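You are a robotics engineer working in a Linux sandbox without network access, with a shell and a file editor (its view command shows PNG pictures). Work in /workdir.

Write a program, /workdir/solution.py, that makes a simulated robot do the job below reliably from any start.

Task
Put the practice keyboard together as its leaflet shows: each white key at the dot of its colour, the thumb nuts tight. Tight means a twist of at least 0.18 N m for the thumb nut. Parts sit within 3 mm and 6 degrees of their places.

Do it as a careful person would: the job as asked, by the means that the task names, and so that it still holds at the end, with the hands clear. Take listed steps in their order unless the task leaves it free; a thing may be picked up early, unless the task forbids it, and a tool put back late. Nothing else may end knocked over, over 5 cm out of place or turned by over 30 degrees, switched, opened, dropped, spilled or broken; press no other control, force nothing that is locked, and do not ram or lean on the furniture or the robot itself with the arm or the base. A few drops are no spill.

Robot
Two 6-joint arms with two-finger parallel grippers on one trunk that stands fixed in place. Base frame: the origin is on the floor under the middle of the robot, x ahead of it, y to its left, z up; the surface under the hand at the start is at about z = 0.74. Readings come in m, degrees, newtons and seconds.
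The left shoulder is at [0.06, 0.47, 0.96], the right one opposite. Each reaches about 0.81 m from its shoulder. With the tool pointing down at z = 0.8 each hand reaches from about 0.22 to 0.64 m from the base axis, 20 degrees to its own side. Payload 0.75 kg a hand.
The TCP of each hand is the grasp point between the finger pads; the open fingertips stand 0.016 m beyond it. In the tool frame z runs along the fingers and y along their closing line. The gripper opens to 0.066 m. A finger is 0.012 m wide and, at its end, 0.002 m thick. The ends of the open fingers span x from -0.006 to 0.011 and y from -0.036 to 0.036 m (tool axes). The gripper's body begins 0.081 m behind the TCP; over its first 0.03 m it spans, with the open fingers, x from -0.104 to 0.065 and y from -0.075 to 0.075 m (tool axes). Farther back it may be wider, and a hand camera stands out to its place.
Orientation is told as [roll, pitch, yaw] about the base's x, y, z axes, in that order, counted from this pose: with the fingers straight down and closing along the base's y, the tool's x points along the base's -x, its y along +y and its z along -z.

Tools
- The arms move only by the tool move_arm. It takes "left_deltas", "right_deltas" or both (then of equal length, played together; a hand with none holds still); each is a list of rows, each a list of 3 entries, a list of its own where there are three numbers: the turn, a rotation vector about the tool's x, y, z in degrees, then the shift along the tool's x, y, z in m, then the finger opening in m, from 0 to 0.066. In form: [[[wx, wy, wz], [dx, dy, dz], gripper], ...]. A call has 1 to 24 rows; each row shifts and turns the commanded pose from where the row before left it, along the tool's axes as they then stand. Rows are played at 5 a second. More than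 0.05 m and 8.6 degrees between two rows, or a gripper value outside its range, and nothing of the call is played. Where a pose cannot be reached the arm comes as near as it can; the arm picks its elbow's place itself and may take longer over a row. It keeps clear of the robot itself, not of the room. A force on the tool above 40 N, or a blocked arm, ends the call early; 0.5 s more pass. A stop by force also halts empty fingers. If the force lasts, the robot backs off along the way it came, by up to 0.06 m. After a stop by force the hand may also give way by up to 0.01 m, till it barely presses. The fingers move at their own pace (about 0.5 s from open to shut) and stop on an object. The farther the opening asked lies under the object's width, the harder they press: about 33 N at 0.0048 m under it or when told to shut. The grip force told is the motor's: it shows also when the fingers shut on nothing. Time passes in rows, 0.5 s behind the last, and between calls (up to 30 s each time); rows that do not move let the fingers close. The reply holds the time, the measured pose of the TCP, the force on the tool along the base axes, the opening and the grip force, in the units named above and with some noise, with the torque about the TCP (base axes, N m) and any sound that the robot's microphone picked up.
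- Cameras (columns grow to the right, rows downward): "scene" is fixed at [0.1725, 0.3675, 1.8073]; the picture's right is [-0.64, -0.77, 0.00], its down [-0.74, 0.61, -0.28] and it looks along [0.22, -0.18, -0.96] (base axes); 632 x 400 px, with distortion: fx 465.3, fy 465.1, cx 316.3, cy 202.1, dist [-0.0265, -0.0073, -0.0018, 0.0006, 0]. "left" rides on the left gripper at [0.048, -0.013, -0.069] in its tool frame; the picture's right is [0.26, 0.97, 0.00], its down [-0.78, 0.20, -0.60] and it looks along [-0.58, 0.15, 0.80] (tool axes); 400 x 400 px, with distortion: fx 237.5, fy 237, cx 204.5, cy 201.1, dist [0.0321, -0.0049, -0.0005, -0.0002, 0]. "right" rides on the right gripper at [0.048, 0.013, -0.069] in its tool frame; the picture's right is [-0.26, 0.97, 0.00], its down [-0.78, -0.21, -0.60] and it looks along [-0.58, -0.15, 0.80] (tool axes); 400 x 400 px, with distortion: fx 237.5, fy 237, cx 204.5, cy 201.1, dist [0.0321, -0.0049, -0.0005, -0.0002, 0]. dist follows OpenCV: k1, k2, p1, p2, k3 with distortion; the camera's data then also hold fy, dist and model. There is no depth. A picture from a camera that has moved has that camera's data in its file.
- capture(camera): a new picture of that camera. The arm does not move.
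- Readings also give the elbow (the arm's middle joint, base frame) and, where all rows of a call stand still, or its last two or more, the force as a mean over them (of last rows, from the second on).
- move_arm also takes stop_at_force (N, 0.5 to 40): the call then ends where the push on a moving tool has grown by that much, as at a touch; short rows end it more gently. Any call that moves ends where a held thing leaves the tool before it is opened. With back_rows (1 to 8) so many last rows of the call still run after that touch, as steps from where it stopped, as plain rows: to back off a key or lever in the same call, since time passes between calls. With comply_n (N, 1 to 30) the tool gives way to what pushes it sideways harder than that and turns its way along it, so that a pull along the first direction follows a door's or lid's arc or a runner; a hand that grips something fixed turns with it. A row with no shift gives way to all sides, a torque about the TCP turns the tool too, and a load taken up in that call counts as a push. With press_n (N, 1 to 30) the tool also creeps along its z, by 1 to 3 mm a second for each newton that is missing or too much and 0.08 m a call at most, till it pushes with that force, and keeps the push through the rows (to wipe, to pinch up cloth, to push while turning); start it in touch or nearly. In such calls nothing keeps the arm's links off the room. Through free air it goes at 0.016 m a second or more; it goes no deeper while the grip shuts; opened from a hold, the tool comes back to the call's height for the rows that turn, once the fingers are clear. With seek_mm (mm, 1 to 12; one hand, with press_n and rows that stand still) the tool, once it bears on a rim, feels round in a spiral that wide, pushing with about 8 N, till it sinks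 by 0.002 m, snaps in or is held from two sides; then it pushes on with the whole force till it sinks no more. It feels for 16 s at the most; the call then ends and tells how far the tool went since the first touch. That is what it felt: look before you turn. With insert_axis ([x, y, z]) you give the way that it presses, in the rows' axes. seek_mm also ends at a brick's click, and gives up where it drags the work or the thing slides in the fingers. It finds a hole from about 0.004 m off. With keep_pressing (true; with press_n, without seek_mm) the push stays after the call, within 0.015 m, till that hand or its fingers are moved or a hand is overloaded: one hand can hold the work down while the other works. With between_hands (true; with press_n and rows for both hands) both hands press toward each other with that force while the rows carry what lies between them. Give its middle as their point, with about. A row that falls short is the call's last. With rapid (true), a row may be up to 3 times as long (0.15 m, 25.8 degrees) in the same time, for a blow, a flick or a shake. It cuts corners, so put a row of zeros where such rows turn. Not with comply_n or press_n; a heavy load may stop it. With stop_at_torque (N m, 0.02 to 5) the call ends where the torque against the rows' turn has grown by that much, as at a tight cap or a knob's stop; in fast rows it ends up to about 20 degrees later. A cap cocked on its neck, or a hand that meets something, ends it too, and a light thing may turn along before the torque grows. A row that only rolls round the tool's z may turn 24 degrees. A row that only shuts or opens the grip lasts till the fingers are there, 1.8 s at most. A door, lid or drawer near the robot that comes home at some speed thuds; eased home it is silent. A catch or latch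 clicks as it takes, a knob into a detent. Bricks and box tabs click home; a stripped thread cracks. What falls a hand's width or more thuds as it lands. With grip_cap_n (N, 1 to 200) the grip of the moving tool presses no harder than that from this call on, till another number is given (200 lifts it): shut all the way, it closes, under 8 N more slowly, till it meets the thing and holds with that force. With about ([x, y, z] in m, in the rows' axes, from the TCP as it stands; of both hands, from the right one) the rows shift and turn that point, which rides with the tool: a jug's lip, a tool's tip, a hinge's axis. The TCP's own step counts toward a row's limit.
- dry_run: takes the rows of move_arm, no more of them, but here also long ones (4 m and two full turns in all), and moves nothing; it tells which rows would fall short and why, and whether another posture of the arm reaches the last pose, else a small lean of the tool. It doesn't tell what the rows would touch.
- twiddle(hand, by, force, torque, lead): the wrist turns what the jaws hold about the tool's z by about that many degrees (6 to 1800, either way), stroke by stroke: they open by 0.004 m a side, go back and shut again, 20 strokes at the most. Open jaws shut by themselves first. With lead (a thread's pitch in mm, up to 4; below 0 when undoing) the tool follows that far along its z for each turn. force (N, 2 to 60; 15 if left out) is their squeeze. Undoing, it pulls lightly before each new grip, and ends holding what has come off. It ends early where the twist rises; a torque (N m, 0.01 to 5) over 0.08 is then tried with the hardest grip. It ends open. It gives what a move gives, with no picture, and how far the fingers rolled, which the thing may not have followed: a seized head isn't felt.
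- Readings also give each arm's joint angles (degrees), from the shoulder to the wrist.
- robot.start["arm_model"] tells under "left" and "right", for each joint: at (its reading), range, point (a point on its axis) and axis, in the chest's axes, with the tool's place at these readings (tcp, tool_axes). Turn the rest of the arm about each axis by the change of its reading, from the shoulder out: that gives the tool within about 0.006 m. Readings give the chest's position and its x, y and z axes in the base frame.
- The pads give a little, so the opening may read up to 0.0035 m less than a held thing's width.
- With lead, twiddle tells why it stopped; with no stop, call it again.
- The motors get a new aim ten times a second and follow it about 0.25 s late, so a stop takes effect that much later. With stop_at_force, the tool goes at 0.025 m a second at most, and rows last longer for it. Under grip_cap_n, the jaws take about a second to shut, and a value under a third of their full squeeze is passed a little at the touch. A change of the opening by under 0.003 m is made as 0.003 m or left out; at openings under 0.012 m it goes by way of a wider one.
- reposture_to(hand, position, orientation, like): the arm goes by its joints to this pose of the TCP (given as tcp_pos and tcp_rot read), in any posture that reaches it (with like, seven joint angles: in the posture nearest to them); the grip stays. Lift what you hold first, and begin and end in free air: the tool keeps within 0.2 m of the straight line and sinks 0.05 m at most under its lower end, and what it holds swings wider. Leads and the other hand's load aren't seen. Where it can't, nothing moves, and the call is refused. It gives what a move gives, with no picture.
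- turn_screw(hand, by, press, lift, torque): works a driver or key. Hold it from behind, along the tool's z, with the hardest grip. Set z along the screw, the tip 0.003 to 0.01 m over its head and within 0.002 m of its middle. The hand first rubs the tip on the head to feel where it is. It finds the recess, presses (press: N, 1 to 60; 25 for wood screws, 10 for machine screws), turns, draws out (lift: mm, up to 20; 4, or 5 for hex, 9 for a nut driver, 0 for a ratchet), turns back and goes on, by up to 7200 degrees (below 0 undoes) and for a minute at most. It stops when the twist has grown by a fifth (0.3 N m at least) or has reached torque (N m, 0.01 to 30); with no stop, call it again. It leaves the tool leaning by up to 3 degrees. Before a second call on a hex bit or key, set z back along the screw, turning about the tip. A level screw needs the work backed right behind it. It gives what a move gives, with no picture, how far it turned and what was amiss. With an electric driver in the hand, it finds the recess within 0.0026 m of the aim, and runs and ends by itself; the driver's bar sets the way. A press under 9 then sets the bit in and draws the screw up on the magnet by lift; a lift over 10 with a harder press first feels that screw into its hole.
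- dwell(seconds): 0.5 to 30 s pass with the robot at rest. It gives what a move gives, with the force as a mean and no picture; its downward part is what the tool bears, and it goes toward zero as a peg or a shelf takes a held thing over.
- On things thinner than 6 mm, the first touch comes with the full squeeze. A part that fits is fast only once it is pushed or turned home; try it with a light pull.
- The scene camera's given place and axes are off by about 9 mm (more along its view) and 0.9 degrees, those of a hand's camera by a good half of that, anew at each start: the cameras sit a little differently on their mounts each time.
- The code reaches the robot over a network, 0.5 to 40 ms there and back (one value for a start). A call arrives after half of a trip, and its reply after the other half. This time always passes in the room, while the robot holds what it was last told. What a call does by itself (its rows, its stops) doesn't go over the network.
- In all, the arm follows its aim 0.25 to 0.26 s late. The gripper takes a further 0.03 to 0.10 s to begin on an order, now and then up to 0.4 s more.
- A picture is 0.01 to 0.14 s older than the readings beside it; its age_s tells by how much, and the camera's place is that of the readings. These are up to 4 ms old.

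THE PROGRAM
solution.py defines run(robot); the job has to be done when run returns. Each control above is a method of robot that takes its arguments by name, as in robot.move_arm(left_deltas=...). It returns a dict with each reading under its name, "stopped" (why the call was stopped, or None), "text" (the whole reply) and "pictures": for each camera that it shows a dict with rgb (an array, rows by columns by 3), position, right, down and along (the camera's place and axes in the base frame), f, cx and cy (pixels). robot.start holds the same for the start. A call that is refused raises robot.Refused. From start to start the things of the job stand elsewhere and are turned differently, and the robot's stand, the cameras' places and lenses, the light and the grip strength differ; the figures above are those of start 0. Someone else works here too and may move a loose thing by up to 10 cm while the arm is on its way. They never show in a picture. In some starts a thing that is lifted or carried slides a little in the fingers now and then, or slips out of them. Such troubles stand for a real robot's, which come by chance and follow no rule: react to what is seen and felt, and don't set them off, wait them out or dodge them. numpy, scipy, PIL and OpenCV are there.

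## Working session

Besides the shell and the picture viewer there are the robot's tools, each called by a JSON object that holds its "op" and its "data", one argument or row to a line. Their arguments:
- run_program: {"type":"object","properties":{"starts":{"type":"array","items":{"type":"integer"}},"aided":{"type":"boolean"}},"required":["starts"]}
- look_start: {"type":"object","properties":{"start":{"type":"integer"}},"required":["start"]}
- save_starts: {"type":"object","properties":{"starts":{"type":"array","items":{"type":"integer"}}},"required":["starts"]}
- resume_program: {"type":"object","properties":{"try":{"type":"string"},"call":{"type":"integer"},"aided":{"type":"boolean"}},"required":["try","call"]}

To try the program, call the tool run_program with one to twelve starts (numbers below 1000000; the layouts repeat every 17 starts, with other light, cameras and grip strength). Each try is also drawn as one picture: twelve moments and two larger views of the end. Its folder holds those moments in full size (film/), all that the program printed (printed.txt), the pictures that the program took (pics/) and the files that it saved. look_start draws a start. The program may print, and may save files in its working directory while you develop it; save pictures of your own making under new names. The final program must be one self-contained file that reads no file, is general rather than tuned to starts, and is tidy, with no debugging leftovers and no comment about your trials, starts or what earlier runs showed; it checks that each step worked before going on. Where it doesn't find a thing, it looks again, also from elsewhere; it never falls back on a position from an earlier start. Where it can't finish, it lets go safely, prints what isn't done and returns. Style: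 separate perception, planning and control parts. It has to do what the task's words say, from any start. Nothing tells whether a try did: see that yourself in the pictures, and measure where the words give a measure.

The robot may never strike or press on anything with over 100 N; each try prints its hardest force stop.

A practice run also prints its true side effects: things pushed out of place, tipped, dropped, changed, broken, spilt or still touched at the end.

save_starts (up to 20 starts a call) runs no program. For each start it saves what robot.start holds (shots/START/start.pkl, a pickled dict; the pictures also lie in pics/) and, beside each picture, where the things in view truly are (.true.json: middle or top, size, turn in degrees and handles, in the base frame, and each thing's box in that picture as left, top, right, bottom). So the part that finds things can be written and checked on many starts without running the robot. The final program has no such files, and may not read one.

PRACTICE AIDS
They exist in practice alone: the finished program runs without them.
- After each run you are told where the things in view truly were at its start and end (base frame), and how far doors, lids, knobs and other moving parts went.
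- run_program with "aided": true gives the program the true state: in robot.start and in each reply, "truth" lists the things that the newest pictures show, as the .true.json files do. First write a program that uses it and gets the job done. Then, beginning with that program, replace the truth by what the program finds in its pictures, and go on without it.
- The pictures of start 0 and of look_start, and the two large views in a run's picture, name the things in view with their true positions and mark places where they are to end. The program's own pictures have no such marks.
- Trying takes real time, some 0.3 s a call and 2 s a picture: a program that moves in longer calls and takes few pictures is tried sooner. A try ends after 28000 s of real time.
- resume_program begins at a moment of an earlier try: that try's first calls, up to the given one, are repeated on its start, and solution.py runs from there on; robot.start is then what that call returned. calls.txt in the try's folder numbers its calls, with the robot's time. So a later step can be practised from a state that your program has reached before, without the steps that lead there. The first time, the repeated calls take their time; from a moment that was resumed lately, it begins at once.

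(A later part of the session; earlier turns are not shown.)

{"op": "run_program", "data": {
  "starts": [221,222,223,224,225,226,227,228,229,230,232,235]
}}

```text
start 221: the program ran to its end; ended at 2467 s after 1306 calls; force stops 1, the hardest at 49 N; side effects: octave nut1 is still touched; picture: runs/035_start221/film.png
truly, at the start (base frame, m): key bed middle [0.427, 0.189, 0.791], turned -90.0 degrees; do key middle [0.436, 0.516, 0.758], turned -90.0 degrees; re key middle [0.436, 0.387, 0.758], turned -90.0 degrees; mi key middle [0.435, 0.602, 0.758], turned -90.0 degrees; fa key middle [0.436, 0.344, 0.758], turned -90.0 degrees; sol key middle [0.436, 0.473, 0.758], turned -90.0 degrees; la key middle [0.436, 0.559, 0.758], turned -90.0 degrees; si key middle [0.436, 0.43, 0.758], turned -90.0 degrees; sharp key middle [0.451, 0.037, 0.763], turned -90.0 degrees; sharp key middle [0.451, -0.002, 0.763], turned -90.0 degrees; sharp key middle [0.451, -0.041, 0.763], turned -90.0 degrees; sharp key middle [0.522, -0.08, 0.763], turned -81.0 degrees; sharp key middle [0.451, -0.119, 0.763], turned -90.0 degrees; cheek block middle [0.438, -0.167, 0.767], turned -90.0 degrees; cheek block middle [0.317, -0.216, 0.767], turned -90.0 degrees; key stop rail middle [0.237, 0.36, 0.757], turned 86.0 degrees
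truly, at the end (base frame, m): key bed middle [0.43, 0.185, 0.791], turned -90.0 degrees; do key middle [0.439, 0.255, 0.785], turned -90.0 degrees; re key middle [0.439, 0.231, 0.785], turned -89.0 degrees; mi key middle [0.44, 0.208, 0.785], turned -89.0 degrees; fa key middle [0.44, 0.184, 0.785], turned -89.0 degrees; sol key middle [0.44, 0.161, 0.785], turned -89.0 degrees; la key middle [0.439, 0.138, 0.785], turned -90.0 degrees; si key middle [0.44, 0.114, 0.785], turned -90.0 degrees; sharp key middle [0.464, 0.246, 0.79], turned -89.0 degrees; sharp key middle [0.464, 0.218, 0.79], turned -90.0 degrees; sharp key middle [0.463, 0.176, 0.79], turned -89.0 degrees; sharp key middle [0.464, 0.123, 0.79], turned -90.0 degrees; sharp key middle [0.464, 0.149, 0.79], turned -90.0 degrees; cheek block middle [0.441, 0.088, 0.784], turned -90.0 degrees; cheek block middle [0.44, 0.282, 0.784], turned -90.0 degrees; key stop rail middle [0.481, 0.184, 0.81], turned 90.0 degrees

start 222: the program ran to its end; ended at 2258 s after 1236 calls; force stops 0; side effects: octave nut1 is still touched; picture: runs/035_start222/film.png
truly, at the start (base frame, m): key bed middle [0.43, 0.1, 0.791], turned -90.0 degrees; do key middle [0.44, 0.427, 0.758], turned -90.0 degrees; re key middle [0.44, 0.298, 0.758], turned -90.0 degrees; mi key middle [0.481, 0.516, 0.758], turned 84.0 degrees; fa key middle [0.44, 0.255, 0.758], turned -90.0 degrees; sol key middle [0.44, 0.384, 0.758], turned -90.0 degrees; la key middle [0.44, 0.47, 0.758], turned -90.0 degrees; si key middle [0.44, 0.341, 0.758], turned -90.0 degrees; sharp key middle [0.515, -0.052, 0.763], turned -97.0 degrees; sharp key middle [0.453, -0.091, 0.763], turned -90.0 degrees; sharp key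 middle [0.489, -0.133, 0.763], turned 84.0 degrees; sharp key middle [0.453, -0.169, 0.763], turned -90.0 degrees; sharp key middle [0.453, -0.208, 0.763], turned -90.0 degrees; cheek block middle [0.44, -0.256, 0.767], turned -90.0 degrees; cheek block middle [0.311, -0.32, 0.767], turned -94.0 degrees; key stop rail middle [0.265, 0.239, 0.757], turned -94.0 degrees
truly, at the end (base frame, m): key bed middle [0.427, 0.099, 0.791], turned -89.0 degrees; do key middle [0.436, 0.169, 0.785], turned -89.0 degrees; re key middle [0.436, 0.146, 0.785], turned -89.0 degrees; mi key middle [0.436, 0.122, 0.785], turned -89.0 degrees; fa key middle [0.438, 0.099, 0.785], turned -89.0 degrees; sol key middle [0.437, 0.075, 0.785], turned -89.0 degrees; la key middle [0.437, 0.052, 0.785], turned -90.0 degrees; si key middle [0.438, 0.029, 0.785], turned -89.0 degrees; sharp key middle [0.458, 0.16, 0.79], turned -89.0 degrees; sharp key middle [0.46, 0.064, 0.79], turned -89.0 degrees; sharp key middle [0.46, 0.091, 0.79], turned -90.0 degrees; sharp key middle [0.46, 0.132, 0.79], turned -89.0 degrees; sharp key middle [0.461, 0.037, 0.79], turned -90.0 degrees; cheek block middle [0.435, 0.196, 0.784], turned -89.0 degrees; cheek block middle [0.438, 0.001, 0.784], turned -89.0 degrees; key stop rail middle [0.477, 0.099, 0.81], turned 91.0 degrees

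start 223: the program ran to its end; ended at 2071 s after 1155 calls; force stops 0; side effects: none; picture: runs/035_start223/film.png
truly, at the start (base frame, m): key bed middle [0.531, 0.067, 0.791], turned -88.0 degrees; do key middle [0.53, 0.395, 0.758], turned -88.0 degrees; re key middle [0.535, 0.266, 0.758], turned -88.0 degrees; mi key middle [0.596, 0.495, 0.758], turned -99.0 degrees; fa key middle [0.536, 0.223, 0.758], turned -88.0 degrees; sol key middle [0.532, 0.352, 0.758], turned -88.0 degrees; la key middle [0.529, 0.438, 0.758], turned -88.0 degrees; si key middle [0.533, 0.309, 0.758], turned -88.0 degrees; sharp key middle [0.599, -0.085, 0.763], turned 93.0 degrees; sharp key middle [0.56, -0.123, 0.763], turned -88.0 degrees; sharp key middle [0.562, -0.162, 0.763], turned -88.0 degrees; sharp key middle [0.553, -0.192, 0.763], turned 95.0 degrees; sharp key middle [0.564, -0.24, 0.763], turned -88.0 degrees; cheek block middle [0.553, -0.288, 0.767], turned -88.0 degrees; cheek block middle [0.555, -0.341, 0.767], turned -88.0 degrees; key stop rail middle [0.32, 0.289, 0.757], turned -84.0 degrees
truly, at the end (base frame, m): key bed middle [0.533, 0.067, 0.791], turned -88.0 degrees; do key middle [0.541, 0.137, 0.785], turned -88.0 degrees; re key middle [0.542, 0.113, 0.785], turned -88.0 degrees; mi key middle [0.542, 0.09, 0.785], turned -88.0 degrees; fa key middle [0.543, 0.067, 0.785], turned -89.0 degrees; sol key middle [0.544, 0.044, 0.785], turned -89.0 degrees; la key middle [0.544, 0.02, 0.785], turned -89.0 degrees; si key middle [0.545, -0.003, 0.785], turned -89.0 degrees; sharp key middle [0.566, 0.005, 0.79], turned -88.0 degrees; sharp key middle [0.567, 0.032, 0.79], turned -89.0 degrees; sharp key middle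 [0.566, 0.059, 0.79], turned -89.0 degrees; sharp key middle [0.564, 0.128, 0.79], turned -88.0 degrees; sharp key middle [0.565, 0.101, 0.79], turned -89.0 degrees; cheek block middle [0.546, -0.03, 0.784], turned -89.0 degrees; cheek block middle [0.54, 0.165, 0.784], turned -89.0 degrees; key stop rail middle [0.583, 0.067, 0.81], turned -89.0 degrees
The keyboard is put together, and both nuts are tight.

start 224: the program ran to its end; ended at 1662 s after 960 calls; force stops 0; side effects: none; picture: runs/035_start224/film.png
truly, at the start (base frame, m): key bed middle [0.448, -0.048, 0.791], turned -92.0 degrees; do key middle [0.468, 0.279, 0.758], turned -92.0 degrees; re key middle [0.464, 0.15, 0.758], turned -92.0 degrees; mi key middle [0.47, 0.365, 0.758], turned -92.0 degrees; fa key middle [0.463, 0.107, 0.758], turned -92.0 degrees; sol key middle [0.466, 0.236, 0.758], turned -92.0 degrees; la key middle [0.446, 0.327, 0.758], turned -90.0 degrees; si key middle [0.465, 0.193, 0.758], turned -92.0 degrees; sharp key middle [0.467, -0.2, 0.763], turned -92.0 degrees; sharp key middle [0.466, -0.239, 0.763], turned -92.0 degrees; sharp key middle [0.465, -0.278, 0.763], turned -92.0 degrees; sharp key middle [0.463, -0.317, 0.763], turned -92.0 degrees; sharp key middle [0.462, -0.356, 0.763], turned -92.0 degrees; cheek block middle [0.421, -0.407, 0.767], turned 90.0 degrees; cheek block middle [0.446, -0.457, 0.767], turned -92.0 degrees; key stop rail middle [0.245, 0.185, 0.757], turned -97.0 degrees
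truly, at the end (base frame, m): key bed middle [0.448, -0.049, 0.791], turned -92.0 degrees; do key middle [0.461, 0.021, 0.785], turned -92.0 degrees; re key middle [0.46, -0.002, 0.785], turned -92.0 degrees; mi key middle [0.459, -0.026, 0.785], turned -92.0 degrees; fa key middle [0.458, -0.049, 0.785], turned -92.0 degrees; sol key middle [0.458, -0.072, 0.785], turned -92.0 degrees; la key middle [0.457, -0.096, 0.785], turned -92.0 degrees; si key middle [0.456, -0.119, 0.785], turned -92.0 degrees; sharp key middle [0.48, -0.085, 0.79], turned -92.0 degrees; sharp key middle [0.48, -0.058, 0.79], turned -92.0 degrees; sharp key middle [0.483, -0.017, 0.79], turned -92.0 degrees; sharp key middle [0.483, 0.011, 0.79], turned -92.0 degrees; sharp key middle [0.479, -0.112, 0.79], turned -92.0 degrees; cheek block middle [0.461, 0.048, 0.784], turned -92.0 degrees; cheek block middle [0.454, -0.147, 0.784], turned -92.0 degrees; key stop rail middle [0.498, -0.05, 0.81], turned -92.0 degrees
The keyboard is put together, and both nuts are tight.

start 225: the program ran to its end; ended at 1603 s after 917 calls; force stops 0; side effects: none; picture: runs/035_start225/film.png
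truly, at the start (base frame, m): key bed middle [0.443, -0.01, 0.791], turned -92.0 degrees; do key middle [0.463, 0.317, 0.758], turned -92.0 degrees; re key middle [0.459, 0.188, 0.758], turned -92.0 degrees; mi key middle [0.465, 0.403, 0.758], turned -92.0 degrees; fa key middle [0.458, 0.145, 0.758], turned -92.0 degrees; sol key middle [0.461, 0.274, 0.758], turned -92.0 degrees; la key middle [0.464, 0.36, 0.758], turned -92.0 degrees; si key middle [0.46, 0.231, 0.758], turned -92.0 degrees; sharp key middle [0.462, -0.163, 0.763], turned -92.0 degrees; sharp key middle [0.461, -0.202, 0.763], turned -92.0 degrees; sharp key middle [0.46, -0.241, 0.763], turned -92.0 degrees; sharp key middle [0.496, -0.275, 0.763], turned -87.0 degrees; sharp key middle [0.458, -0.318, 0.763], turned -92.0 degrees; cheek block middle [0.443, -0.366, 0.767], turned -92.0 degrees; cheek block middle [0.442, -0.419, 0.767], turned -92.0 degrees; key stop rail middle [0.224, -0.014, 0.756], turned 96.0 degrees
truly, at the end (base frame, m): key bed middle [0.439, -0.006, 0.791], turned -91.0 degrees; do key middle [0.449, 0.064, 0.785], turned -91.0 degrees; re key middle [0.45, 0.04, 0.785], turned -91.0 degrees; mi key middle [0.45, 0.017, 0.785], turned -91.0 degrees; fa key middle [0.448, -0.007, 0.785], turned -91.0 degrees; sol key middle [0.449, -0.03, 0.785], turned -91.0 degrees; la key middle [0.449, -0.054, 0.785], turned -91.0 degrees; si key middle [0.449, -0.077, 0.785], turned -91.0 degrees; sharp key middle [0.471, -0.042, 0.79], turned -91.0 degrees; sharp key middle [0.473, -0.015, 0.79], turned -91.0 degrees; sharp key middle [0.473, 0.054, 0.79], turned -91.0 degrees; sharp key middle [0.472, -0.069, 0.79], turned -91.0 degrees; sharp key middle [0.473, 0.026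, 0.79], turned -90.0 degrees; cheek block middle [0.448, -0.105, 0.784], turned -91.0 degrees; cheek block middle [0.45, 0.091, 0.784], turned -91.0 degrees; key stop rail middle [0.489, -0.008, 0.81], turned 89.0 degrees
The keyboard is put together, and both nuts are tight.

start 226: the program ran to its end; ended at 2347 s after 1195 calls; force stops 0; side effects: octave nut1 is still touched; picture: runs/035_start226/film.png
truly, at the start (base frame, m): key bed middle [0.43, 0.1, 0.791], turned -90.0 degrees; do key middle [0.44, 0.427, 0.758], turned -90.0 degrees; re key middle [0.44, 0.298, 0.758], turned -90.0 degrees; mi key middle [0.44, 0.513, 0.758], turned -90.0 degrees; fa key middle [0.44, 0.255, 0.758], turned -90.0 degrees; sol key middle [0.44, 0.384, 0.758], turned -90.0 degrees; la key middle [0.44, 0.47, 0.758], turned -90.0 degrees; si key middle [0.44, 0.341, 0.758], turned -90.0 degrees; sharp key middle [0.453, -0.052, 0.763], turned -90.0 degrees; sharp key middle [0.453, -0.091, 0.763], turned -90.0 degrees; sharp key middle [0.453, -0.13, 0.763], turned -90.0 degrees; sharp key middle [0.453, -0.169, 0.763], turned -90.0 degrees; sharp key middle [0.453, -0.208, 0.763], turned -90.0 degrees; cheek block middle [0.265, -0.279, 0.767], turned 2.0 degrees; cheek block middle [0.44, -0.309, 0.767], turned -90.0 degrees; key stop rail middle [0.262, 0.352, 0.757], turned 93.0 degrees
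truly, at the end (base frame, m): key bed middle [0.431, 0.105, 0.791], turned -91.0 degrees; do key middle [0.442, 0.175, 0.785], turned -91.0 degrees; re key middle [0.441, 0.152, 0.785], turned -90.0 degrees; mi key middle [0.441, 0.128, 0.785], turned -90.0 degrees; fa key middle [0.44, 0.105, 0.785], turned -90.0 degrees; sol key middle [0.439, 0.081, 0.785], turned -91.0 degrees; la key middle [0.439, 0.058, 0.785], turned -91.0 degrees; si key middle [0.439, 0.034, 0.785], turned -91.0 degrees; sharp key middle [0.465, 0.166, 0.79], turned -91.0 degrees; sharp key middle [0.464, 0.042, 0.79], turned -91.0 degrees; sharp key middle [0.464, 0.069, 0.79], turned -91.0 degrees; sharp key middle [0.464, 0.096, 0.79], turned -91.0 degrees; sharp key middle [0.465, 0.138, 0.79], turned -91.0 degrees; cheek block middle [0.443, 0.202, 0.784], turned 89.0 degrees; cheek block middle [0.439, 0.007, 0.784], turned -91.0 degrees; key stop rail middle [0.481, 0.104, 0.81], turned 89.0 degrees

start 227: the program ran to its end; ended at 1641 s after 912 calls; force stops 0; side effects: none; picture: runs/035_start227/film.png
truly, at the start (base frame, m): key bed middle [0.449, 0.056, 0.791], turned -89.0 degrees; do key middle [0.455, 0.383, 0.758], turned -89.0 degrees; re key middle [0.457, 0.254, 0.758], turned -89.0 degrees; mi key middle [0.454, 0.469, 0.758], turned -89.0 degrees; fa key middle [0.457, 0.211, 0.758], turned -89.0 degrees; sol key middle [0.455, 0.34, 0.758], turned -89.0 degrees; la key middle [0.454, 0.426, 0.758], turned -89.0 degrees; si key middle [0.456, 0.297, 0.758], turned -89.0 degrees; sharp key middle [0.474, -0.096, 0.763], turned -89.0 degrees; sharp key middle [0.475, -0.135, 0.763], turned -89.0 degrees; sharp key middle [0.475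, -0.174, 0.763], turned -89.0 degrees; sharp key middle [0.476, -0.213, 0.763], turned -89.0 degrees; sharp key middle [0.476, -0.252, 0.763], turned -89.0 degrees; cheek block middle [0.464, -0.3, 0.767], turned -89.0 degrees; cheek block middle [0.464, -0.353, 0.767], turned -89.0 degrees; key stop rail middle [0.288, 0.446, 0.757], turned 110.0 degrees
truly, at the end (base frame, m): key bed middle [0.449, 0.057, 0.791], turned -89.0 degrees; do key middle [0.457, 0.128, 0.785], turned -89.0 degrees; re key middle [0.459, 0.104, 0.785], turned -89.0 degrees; mi key middle [0.458, 0.081, 0.785], turned -88.0 degrees; fa key middle [0.458, 0.057, 0.785], turned -88.0 degrees; sol key middle [0.459, 0.034, 0.785], turned -89.0 degrees; la key middle [0.46, 0.01, 0.785], turned -89.0 degrees; si key middle [0.461, -0.013, 0.785], turned -89.0 degrees; sharp key middle [0.482, -0.004, 0.79], turned -88.0 degrees; sharp key middle [0.482, 0.022, 0.79], turned -88.0 degrees; sharp key middle [0.483, 0.05, 0.79], turned -89.0 degrees; sharp key middle [0.48, 0.119, 0.79], turned -88.0 degrees; sharp key middle [0.481, 0.091, 0.79], turned -89.0 degrees; cheek block middle [0.461, -0.041, 0.784], turned -88.0 degrees; cheek block middle [0.456, 0.155, 0.784], turned -89.0 degrees; key stop rail middle [0.498, 0.059, 0.81], turned 92.0 degrees
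The keyboard is put together, and both nuts are tight.

start 228: the program ran to its end; ended at 1724 s after 965 calls; force stops 0; side effects: none; picture: runs/035_start228/film.png
truly, at the start (base frame, m): key bed middle [0.446, 0.018, 0.791], turned -99.0 degrees; do key middle [0.561, 0.348, 0.758], turned -92.0 degrees; re key middle [0.557, 0.219, 0.758], turned -92.0 degrees; mi key middle [0.563, 0.434, 0.758], turned -92.0 degrees; fa key middle [0.556, 0.176, 0.758], turned -92.0 degrees; sol key middle [0.56, 0.305, 0.758], turned -92.0 degrees; la key middle [0.562, 0.391, 0.758], turned -92.0 degrees; si key middle [0.558, 0.262, 0.758], turned -92.0 degrees; sharp key middle [0.56, -0.132, 0.763], turned -92.0 degrees; sharp key middle [0.559, -0.171, 0.763], turned -92.0 degrees; sharp key middle [0.558, -0.209, 0.763], turned -92.0 degrees; sharp key middle [0.557, -0.248, 0.763], turned -92.0 degrees; sharp key middle [0.556, -0.287, 0.763], turned -92.0 degrees; cheek block middle [0.541, -0.335, 0.767], turned -92.0 degrees; cheek block middle [0.54, -0.388, 0.767], turned -92.0 degrees; key stop rail middle [0.349, 0.361, 0.757], turned 82.0 degrees
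truly, at the end (base frame, m): key bed middle [0.446, 0.02, 0.791], turned -99.0 degrees; do key middle [0.467, 0.088, 0.785], turned -99.0 degrees; re key middle [0.463, 0.065, 0.785], turned -99.0 degrees; mi key middle [0.459, 0.041, 0.785], turned -99.0 degrees; fa key middle [0.456, 0.018, 0.785], turned -99.0 degrees; sol key middle [0.452, -0.005, 0.785], turned -98.0 degrees; la key middle [0.449, -0.028, 0.785], turned -99.0 degrees; si key middle [0.446, -0.051, 0.785], turned -99.0 degrees; sharp key middle [0.469, -0.046, 0.79], turned -99.0 degrees; sharp key middle [0.473, -0.02, 0.79], turned -99.0 degrees; sharp key middle [0.478, 0.006, 0.79], turned -99.0 degrees; sharp key middle [0.488, 0.075, 0.79], turned -99.0 degrees; sharp key middle [0.485, 0.047, 0.79], turned -99.0 degrees; cheek block middle [0.441, -0.079, 0.784], turned -99.0 degrees; cheek block middle [0.47, 0.115, 0.784], turned -98.0 degrees; key stop rail middle [0.496, 0.013, 0.81], turned 82.0 degrees
The keyboard is put together, and both nuts are tight.

start 229: the program ran to its end; ended at 1706 s after 967 calls; force stops 0; side effects: none; picture: runs/035_start229/film.png
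truly, at the start (base frame, m): key bed middle [0.437, 0.025, 0.791], turned -90.0 degrees; do key middle [0.445, 0.352, 0.758], turned -90.0 degrees; re key middle [0.446, 0.223, 0.758], turned -90.0 degrees; mi key middle [0.444, 0.438, 0.758], turned -90.0 degrees; fa key middle [0.446, 0.18, 0.758], turned -90.0 degrees; sol key middle [0.445, 0.309, 0.758], turned -90.0 degrees; la key middle [0.445, 0.395, 0.758], turned -90.0 degrees; si key middle [0.446, 0.266, 0.758], turned -90.0 degrees; sharp key middle [0.461, -0.127, 0.763], turned -90.0 degrees; sharp key middle [0.452, -0.161, 0.763], turned -89.0 degrees; sharp key middle [0.462, -0.205, 0.763], turned -90.0 degrees; sharp key middle [0.462, -0.244, 0.763], turned -90.0 degrees; sharp key middle [0.463, -0.283, 0.763], turned -90.0 degrees; cheek block middle [0.47, -0.33, 0.767], turned 82.0 degrees; cheek block middle [0.519, -0.392, 0.767], turned 90.0 degrees; key stop rail middle [0.218, 0.097, 0.756], turned -99.0 degrees
truly, at the end (base frame, m): key bed middle [0.437, 0.028, 0.791], turned -90.0 degrees; do key middle [0.446, 0.098, 0.785], turned -90.0 degrees; re key middle [0.447, 0.075, 0.785], turned -90.0 degrees; mi key middle [0.446, 0.051, 0.785], turned -90.0 degrees; fa key middle [0.447, 0.028, 0.785], turned -90.0 degrees; sol key middle [0.447, 0.005, 0.785], turned -90.0 degrees; la key middle [0.447, -0.019, 0.785], turned -90.0 degrees; si key middle [0.447, -0.042, 0.785], turned -90.0 degrees; sharp key middle [0.47, -0.007, 0.79], turned -90.0 degrees; sharp key middle [0.469, 0.02, 0.79], turned -90.0 degrees; sharp key middle [0.469, 0.089, 0.79], turned -90.0 degrees; sharp key middle [0.469, 0.061, 0.79], turned -90.0 degrees; sharp key middle [0.469, -0.034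, 0.79], turned -90.0 degrees; cheek block middle [0.446, 0.125, 0.784], turned -89.0 degrees; cheek block middle [0.447, -0.07, 0.784], turned -90.0 degrees; key stop rail middle [0.487, 0.028, 0.81], turned -90.0 degrees
The keyboard is put together, and both nuts are tight.

start 230: the program ran to its end; ended at 1991 s after 1040 calls; force stops 0; side effects: none; picture: runs/035_start230/film.png
truly, at the start (base frame, m): key bed middle [0.428, -0.013, 0.791], turned -88.0 degrees; do key middle [0.429, 0.314, 0.758], turned -88.0 degrees; re key middle [0.433, 0.185, 0.758], turned -88.0 degrees; mi key middle [0.441, 0.402, 0.758], turned -89.0 degrees; fa key middle [0.434, 0.142, 0.758], turned -88.0 degrees; sol key middle [0.431, 0.271, 0.758], turned -88.0 degrees; la key middle [0.428, 0.357, 0.758], turned -88.0 degrees; si key middle [0.432, 0.228, 0.758], turned -88.0 degrees; sharp key middle [0.456, -0.164, 0.763], turned -88.0 degrees; sharp key middle [0.457, -0.203, 0.763], turned -88.0 degrees; sharp key middle [0.433, -0.242, 0.763], turned -86.0 degrees; sharp key middle [0.459, -0.281, 0.763], turned -88.0 degrees; sharp key middle [0.46, -0.32, 0.763], turned -88.0 degrees; cheek block middle [0.448, -0.369, 0.767], turned -88.0 degrees; cheek block middle [0.45, -0.422, 0.767], turned -88.0 degrees; key stop rail middle [0.25, 0.235, 0.757], turned 103.0 degrees
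truly, at the end (base frame, m): key bed middle [0.429, -0.012, 0.791], turned -88.0 degrees; do key middle [0.436, 0.059, 0.785], turned -88.0 degrees; re key middle [0.437, 0.035, 0.785], turned -88.0 degrees; mi key middle [0.438, 0.012, 0.785], turned -88.0 degrees; fa key middle [0.438, -0.012, 0.785], turned -88.0 degrees; sol key middle [0.439, -0.035, 0.785], turned -88.0 degrees; la key middle [0.441, -0.059, 0.785], turned -88.0 degrees; si key middle [0.442, -0.082, 0.785], turned -88.0 degrees; sharp key middle [0.464, -0.073, 0.79], turned -88.0 degrees; sharp key middle [0.461, -0.019, 0.79], turned -88.0 degrees; sharp key middle [0.462, -0.046, 0.79], turned -88.0 degrees; sharp key middle [0.46, 0.022, 0.79], turned -88.0 degrees; sharp key middle [0.459, 0.05, 0.79], turned -88.0 degrees; cheek block middle [0.442, -0.109, 0.784], turned -88.0 degrees; cheek block middle [0.435, 0.086, 0.784], turned -88.0 degrees; key stop rail middle [0.48, -0.01, 0.81], turned -88.0 degrees
The keyboard is put together, and both nuts are tight.

start 232: the program ran to its end; ended at 1645 s after 910 calls; force stops 0; side effects: none; picture: runs/035_start232/film.png
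truly, at the start (base frame, m): key bed middle [0.435, 0.044, 0.791], turned -90.0 degrees; do key middle [0.442, 0.371, 0.758], turned -90.0 degrees; re key middle [0.443, 0.242, 0.758], turned -90.0 degrees; mi key middle [0.559, 0.509, 0.751], turned -91.0 degrees; fa key middle [0.444, 0.199, 0.758], turned -90.0 degrees; sol key middle [0.443, 0.328, 0.758], turned -90.0 degrees; la key middle [0.442, 0.414, 0.758], turned -90.0 degrees; si key middle [0.443, 0.285, 0.758], turned -90.0 degrees; sharp key middle [0.459, -0.108, 0.763], turned -90.0 degrees; sharp key middle [0.459, -0.147, 0.763], turned -90.0 degrees; sharp key middle [0.46, -0.186, 0.763], turned -90.0 degrees; sharp key middle [0.46, -0.225, 0.763], turned -90.0 degrees; sharp key middle [0.46, -0.264, 0.763], turned -90.0 degrees; cheek block middle [0.311, -0.293, 0.767], turned 180.0 degrees; cheek block middle [0.536, -0.376, 0.767], turned -95.0 degrees; key stop rail middle [0.268, 0.322, 0.757], turned -90.0 degrees
truly, at the end (base frame, m): key bed middle [0.435, 0.045, 0.791], turned -89.0 degrees; do key middle [0.442, 0.116, 0.785], turned -89.0 degrees; re key middle [0.443, 0.092, 0.785], turned -89.0 degrees; mi key middle [0.444, 0.069, 0.785], turned -89.0 degrees; fa key middle [0.444, 0.046, 0.785], turned -89.0 degrees; sol key middle [0.446, 0.022, 0.785], turned -89.0 degrees; la key middle [0.446, -0.001, 0.785], turned -89.0 degrees; si key middle [0.447, -0.025, 0.785], turned -89.0 degrees; sharp key middle [0.47, -0.016, 0.79], turned -89.0 degrees; sharp key middle [0.468, 0.011, 0.79], turned -89.0 degrees; sharp key middle [0.467, 0.079, 0.79], turned -89.0 degrees; sharp key middle [0.467, 0.107, 0.79], turned -89.0 degrees; sharp key middle [0.469, 0.038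, 0.79], turned -89.0 degrees; cheek block middle [0.443, 0.143, 0.784], turned -89.0 degrees; cheek block middle [0.446, -0.052, 0.784], turned -89.0 degrees; key stop rail middle [0.485, 0.046, 0.81], turned -89.0 degrees
The keyboard is put together, and both nuts are tight.

start 235: the program ran to its end; ended at 2147 s after 1118 calls; force stops 0; side effects: none; picture: runs/035_start235/film.png
truly, at the start (base frame, m): key bed middle [0.49, 0.012, 0.791], turned -88.0 degrees; do key middle [0.489, 0.339, 0.758], turned -88.0 degrees; re key middle [0.493, 0.21, 0.758], turned -88.0 degrees; mi key middle [0.486, 0.425, 0.758], turned -88.0 degrees; fa key middle [0.495, 0.167, 0.758], turned -88.0 degrees; sol key middle [0.49, 0.296, 0.758], turned -88.0 degrees; la key middle [0.487, 0.382, 0.758], turned -88.0 degrees; si key middle [0.492, 0.253, 0.758], turned -88.0 degrees; sharp key middle [0.518, -0.14, 0.763], turned -88.0 degrees; sharp key middle [0.52, -0.179, 0.763], turned -88.0 degrees; sharp key middle [0.471, -0.215, 0.763], turned -88.0 degrees; sharp key middle [0.522, -0.256, 0.763], turned -88.0 degrees; sharp key middle [0.524, -0.295, 0.763], turned -88.0 degrees; cheek block middle [0.512, -0.344, 0.767], turned -88.0 degrees; cheek block middle [0.514, -0.397, 0.767], turned -88.0 degrees; key stop rail middle [0.292, 0.326, 0.757], turned 72.0 degrees
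truly, at the end (base frame, m): key bed middle [0.491, 0.01, 0.791], turned -90.0 degrees; do key middle [0.499, 0.08, 0.785], turned -89.0 degrees; re key middle [0.499, 0.056, 0.785], turned -89.0 degrees; mi key middle [0.499, 0.033, 0.785], turned -89.0 degrees; fa key middle [0.5, 0.01, 0.785], turned -89.0 degrees; sol key middle [0.5, -0.014, 0.785], turned -90.0 degrees; la key middle [0.501, -0.037, 0.785], turned -89.0 degrees; si key middle [0.501, -0.061, 0.785], turned -89.0 degrees; sharp key middle [0.524, -0.025, 0.79], turned -90.0 degrees; sharp key middle [0.524, 0.002, 0.79], turned -90.0 degrees; sharp key middle [0.522, 0.071, 0.79], turned -89.0 degrees; sharp key middle [0.524, -0.052, 0.79], turned -90.0 degrees; sharp key middle [0.522, 0.043, 0.79], turned -89.0 degrees; cheek block middle [0.499, 0.107, 0.784], turned -90.0 degrees; cheek block middle [0.501, -0.088, 0.784], turned -90.0 degrees; key stop rail middle [0.54, 0.01, 0.81], turned 90.0 degrees
Not done: tighten the nut.
```

```bash
cd /workdir; for s in 221 222 223 224 225 226 227 228 229 230 232 235; do echo "== $s"; grep -E "HITCH|INJECT|SHOVE|CRASH|END|TIME" runs/035_start$s/trace.txt | cut -c1-130; done
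```

```text
== 221
103 202s INJECT re 0.35 (416.1 337.2 879.1 | -179.7 0.1 -0.2)
105 204s HITCH fit the left arm did not get through
123 253s HITCH fit the fingers did not close on the re
141 297s HITCH fit the fingers do not get down to the re
151 314s SHOVE re left (333.6 319.0 761.6 | 91.6 1.3 -0.3) (362.9 318.9 761.6 | 91.6 1.3 -0.3)
179 393s HITCH fit the fingers did not close on the re
194 434s HITCH fit the fingers do not get down to the re
204 448s SHOVE re left (356.0 299.5 759.2 | -88.8 0.6 -0.5) (401.0 299.2 759.2 | -88.8 0.6 -0.5)
262 570s HITCH fit the re has slipped
601 1133s INJECT sharp 0.87 (458.6 92.3 877.5 | -179.9 -23.4 -0.1)
603 1134s HITCH fit the left arm did not get through
768 1440s INJECT cheek 0.55 (397.1 -112.1 899.7 | -179.4 0.0 130.8)
770 1442s HITCH fit the right arm did not get through
875 1622s INJECT nut 0.41 (428.5 17.7 880.3 | -179.6 -31.1 -71.0)
877 1624s HITCH fit the left arm did not get through
1068 1988s HITCH fit the fingers do not get down to the nut
1086 2025s HITCH fit the fingers do not get down to the nut
1096 2044s SHOVE nut left (425.1 20.2 760.3 | -92.3 29.6 30.9) (450.6 6.0 760.3 | -92.3 29.6 30.9)
1121 2108s HITCH fit the fingers do not get down to the nut
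1138 2142s HITCH fit the fingers do not get down to the nut
1148 2160s SHOVE nut left (439.7 12.0 760.7 | -100.1 59.1 42.8) (446.2 -16.6 760.7 | -100.1 59.1 42.8)
1306 2467s TIME LIMIT
1306 2467s END real 5108 cpu 381
== 222
159 287s INJECT fa 0.3 (409.8 210.4 884.0 | -179.5 -35.3 -1.4)
161 289s HITCH fit the left arm did not get through
386 665s INJECT sharp 0.11 (287.0 29.2 925.0 | -166.1 -17.1 -123.9)
388 667s HITCH fit the left arm did not get through
629 1111s INJECT cheek 0.54 (406.0 15.7 943.2 | 174.5 18.9 125.7)
631 1114s HITCH fit the left arm did not get through
704 1259s HITCH fit the cheek does not find its pin
766 1377s HITCH fit the cheek does not find its pin
908 1633s HITCH fit the cheek does not find its pin
970 1750s HITCH fit the cheek does not find its pin
1031 1867s HITCH fit the cheek does not find its pin
1054 1920s HITCH fit the cheek is not where it was
1146 2085s INJECT nut 0.32 (393.5 6.2 880.2 | 179.6 -19.4 -64.8)
1148 2088s HITCH fit the left arm did not get through
1236 2258s TIME LIMIT
1236 2258s END real 5107 cpu 290
== 223
1155 2071s END real 4819 cpu 228
== 224
420 702s HITCH fit the sharp has slipped
960 1662s END real 4019 cpu 150
== 225
917 1603s END real 3810 cpu 160
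== 226
199 356s INJECT sol 0.43 (444.1 264.9 887.3 | -179.5 -0.1 -0.2)
201 357s HITCH fit the left arm did not get through
476 803s INJECT sharp 0.42 (385.1 -27.2 885.6 | -179.7 -35.7 -0.3)
478 806s HITCH fit the right arm did not get through
546 937s HITCH fit the cheek is not where it was
567 983s INJECT cheek 0.59 (383.4 142.8 925.1 | 174.6 8.1 110.0)
569 985s HITCH fit the left arm did not get through
576 1012s HITCH check_bed the key bed is nowhere to be seen
602 1108s HITCH fit the cheek is not where it was
609 1135s HITCH check_bed the key bed is nowhere to be seen
623 1192s HITCH fit the cheek is not where it was
640 1247s SHOVE cheek left (440.9 34.9 820.6 | 86.0 4.9 128.7) (449.4 36.0 820.6 | 86.0 4.9 146.4)
841 1633s INJECT nut 0.48 (397.6 14.7 888.0 | -179.7 31.1 87.1)
843 1634s HITCH fit the left arm did not get through
1009 1952s HITCH tighten the fingers have lost the nut
1195 2346s TIME LIMIT
1195 2346s END real 5110 cpu 477
== 227
694 1184s HITCH fit the nut does not go down its stud
912 1641s END real 4087 cpu 167
== 228
279 475s HITCH fit the sharp has slipped
521 876s HITCH fit the right arm did not get through
633 1076s HITCH fit the nut has slipped
965 1724s END real 3897 cpu 185
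== 229
156 271s HITCH fit the fingers did not close on the fa
531 870s SHOVE rail left (233.4 203.5 751.2 | 15.0 2.4 -98.3) (270.2 194.0 751.2 | 15.0 2.4 -109.2)
629 1055s HITCH fit the nut does not go down its stud
967 1706s END real 4024 cpu 194
== 230
433 686s INJECT cheek 0.72 (368.0 -132.4 918.6 | -177.3 5.5 117.6)
435 688s HITCH fit the right arm did not get through
684 1268s INJECT nut 0.8 (483.7 -10.0 889.5 | -145.4 -8.9 -22.9)
686 1270s HITCH fit the right arm did not get through
1040 1991s END real 4313 cpu 393
== 232
910 1645s END real 4011 cpu 173
== 235
341 593s HITCH fit the sharp has slipped
673 1194s HITCH tighten the fingers do not get down to the nut
688 1222s HITCH tighten the nut is not where it was
702 1253s HITCH tighten the nut is not where it was
1009 1901s HITCH tighten the nut is not where it was
1027 1949s HITCH tighten the nut is not where it was
1047 1993s HITCH tighten the nut is not where it was
1089 2076s HITCH tighten the nut is not where it was
1110 2124s HITCH tighten the nut is not where it was
1118 2147s END real 4900 cpu 239
```

```bash
cd /workdir; cat dev/f.sh dev/mv.sh dev/show.py; cat src/85_screw.py; dev/f.sh 035_start235 630 720 | cut -c1-190 | head -90
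```

```text
#!/bin/bash
# f.sh RUN_startS from to [extra exclude regex]: short trace
W=${W:-105} /workdir/dev/tr.sh $1 $2 $3 | grep -vE "check_place|find_missing| load [a-z]| bed 0|   step${4:+|$4}"; echo ...
#!/bin/bash
# mv.sh RUN from to: the moves log
awk -v a=${2:-0} -v b=${3:-99999} '$1>=a && $1<=b' /workdir/runs/$1*/moves.txt | sed -E 's/\[ +/[/g; s/ +\]/]/g; s/  +/ /g; s/\. / /g; s/\.\]/]/g' | cut -c1-${W:-200}
# show.py run cols zoom n n n ...   (negative n: no overlay)
from lib import *
L=logged(sys.argv[1]);N=[int(a) for a in sys.argv[4:]];z=float(sys.argv[3])
sheet([overlay(*revive(L[n]),z,6) if n>0 else cv2.resize(revive(L[-n])[0].rgb,None,fx=z,fy=z,interpolation=cv2.INTER_CUBIC) for n in N],int(sys.argv[2]),'/workdir/pics/a.png',labels=['%d %s'%(abs(n),L[abs(n)]['tag'][:22]) for n in N])


class Screwing:
    """Runs a thumb nut down its stud stroke by stroke, and tightens it."""

    # Twists in N m: one that a running nut doesn't take, and one that is over 0.18 beyond the doubt of a reading.
    STIFF, TIGHT = 0.12, 0.22

    def __init__(self, lookout, nut, step):
        self.lookout, self.bench, self.nut, self.step = lookout, lookout.bench, nut, step
        self.plan = best_stroke(lookout.arms, self.bench, step)
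        if not self.plan:
            raise Trouble("no hand can turn the nut")
        self.arm, self.angle, self.running = self.plan.arm, self.plan.first, []
        trace("SCREW", self.arm.side, brief(self.plan.grasp.tool), round(self.plan.first / DEG), round(self.plan.last / DEG))

    @property
    def gap(self):
        """How high the nut was last seen over the rail."""
        return (inverse(self.bench.bed.pose @ self.step.seat) @ self.nut.pose)[2, 3]

    def at(self, angle, lift=0.0):
        return self.bench.bed.pose @ self.step.seat @ shift(z=self.gap + lift) @ turn_z(angle) @ self.plan.grasp.tool

    def turn(self, to, gripping):
        """Takes the hand round the stud."""
        angles = np.linspace(self.angle, to, int(abs(to - self.angle) / (8.1 * DEG)) + 2)[1:]
        self.angle, self.arm.opening = to, 0 if gripping else self.plan.grasp.width + 14
        if not self.arm.steer([self.at(angle, -0.7 * gripping) for angle in angles], gripping):
            raise Trouble("the hand does not get round the nut")

    def drive(self, by):
        """Turns the nut clockwise. Returns the twist on it: what is read beyond the friction that the wrist has there."""
        self.turn(max(self.angle - by, self.plan.last), gripping=True)
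        if abs(self.arm.width - self.plan.grasp.width) > 4:
            raise Trouble("the fingers have lost the nut")
        reading = self.arm.twist / -self.plan.grasp.tool[2, 2]
        twist = reading - np.median([0.05] + [read for angle, read in self.running if abs(angle - self.angle) < 40 * DEG])
        if twist < self.STIFF and by > 10 * DEG:
            self.running.append((self.angle, reading))
        trace("  turn", round(by / DEG), round(twist, 2), round(reading, 2), round(self.arm.width, 1), self.arm.miss(self.at(self.angle)).round(1))
        return twist

    def stroke(self, stiff):
        """Grips the nut, turns it as far as the arm goes or till it holds, and goes back. Returns the greatest twist on it.

        Pads that slip round a tight nut catch on its ribs, so a stiff nut is felt in short steps from one rib to the next.
        """
        twists, steps_left = [], 8
        while steps_left and self.angle > self.plan.last + 3 * DEG:
            feeling = bool(twists) and (stiff or max(twists) > self.STIFF)
            twists.append(self.drive((4.3 if feeling else 22 if stiff else 37) * DEG))
            steps_left -= feeling
        self.turn(self.plan.first, gripping=False)
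        return max(twists)

    def tighten(self):
        """Returns once the nut is down and has twice held against enough twist."""
        arm, held, idle, twist = self.arm, 0, 0.0, 0.0
        arm.opening = self.plan.grasp.width + 14
        self.lookout.send(arm, above(arm.kinematics, self.at(self.angle), 28))
        self.lookout.sight_nut(arm, self.nut)
        mark = self.gap
        while held < 2 or self.gap > 0.7 * THREAD_LENGTH:
            if idle > 3:
                raise Trouble("the nut does not go down tight")
            if not (arm.near(self.at(self.angle), 1.8) or arm.settle(self.at(self.angle), 1.8)):
                raise Trouble("the fingers do not get down to the nut")
            twist = self.stroke(stiff=twist > self.STIFF)
            held = (held + (twist > self.TIGHT)) * (twist > self.STIFF)
            self.lookout.sight_nut(arm, self.nut)
            idle += (self.plan.first - self.plan.last) / (2 * np.pi)
            if self.gap < mark - THREAD_PITCH / 3:
                mark, idle = self.gap, 0.0
            trace("stroke", round(twist, 2), "gap", round(self.gap, 2))
        arm.lift(40)
643 1132s STEP nut nut left True False 2.1 (-5.6 0.0 17.1 | 180.0 -18.0 -0.0)
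646 1143s v237 part nut 0.81
650 1148s gripped 24.400000000000002 [-0.8  1.5 -0.1] 23.9
658 1163s   holes [[-0.3, 0.3, 6.6]] [2.3, -1.4, 3.1]
662 1173s   holes [[-2.1, -0.0, -8.7]] [2.1, -1.7, -1.0]
664 1174s   holes [[-2.3, 0.1, -11.0]] [-11.1, 8.0, 0.4]
668 1180s SCREW left (-0.1 0.0 19.0 | 180.0 18.0 0.0) 232 56
671 1190s v248 nut 0.85 all 0.69 (50.5 98.2 74.7 | -0.0 0.0 0.0)
673 1194s HITCH tighten the fingers do not get down to the nut
678 1200s v249 check_bed True (487.3 16.6 750.6 | 0.0 -0.0 2.8)
685 1214s SCREW left (-0.1 0.0 19.0 | 180.0 18.0 0.0) 232 56
688 1222s v253 nut 0.19 all 0.23 (50.6 98.0 76.4 | -0.0 0.0 0.0)
688 1222s HITCH tighten the nut is not where it was
692 1231s v254 check_bed True (487.4 16.7 750.6 | 0.0 -0.0 2.7)
699 1245s SCREW left (-0.1 0.0 19.0 | 180.0 18.0 0.0) 232 56
702 1253s v258 nut 0.23 all 0.31 (50.6 98.0 73.6 | 0.0 0.0 0.0)
702 1253s HITCH tighten the nut is not where it was
707 1261s v259 check_bed True (487.6 16.6 750.6 | 0.0 -0.0 2.7)
714 1275s SCREW left (-0.1 0.0 19.0 | 180.0 18.0 0.0) 232 56
717 1283s v263 nut 0.83 all 0.70 (50.6 98.4 74.4 | -0.0 0.0 0.0)
719 1288s   turn 37 -0.02 0.03 25.0 [ 1.5 -0.2  0.3]
720 1290s   turn 37 -0.01 0.03 25.0 [ 1.8 -1.4  0.2]
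...
```

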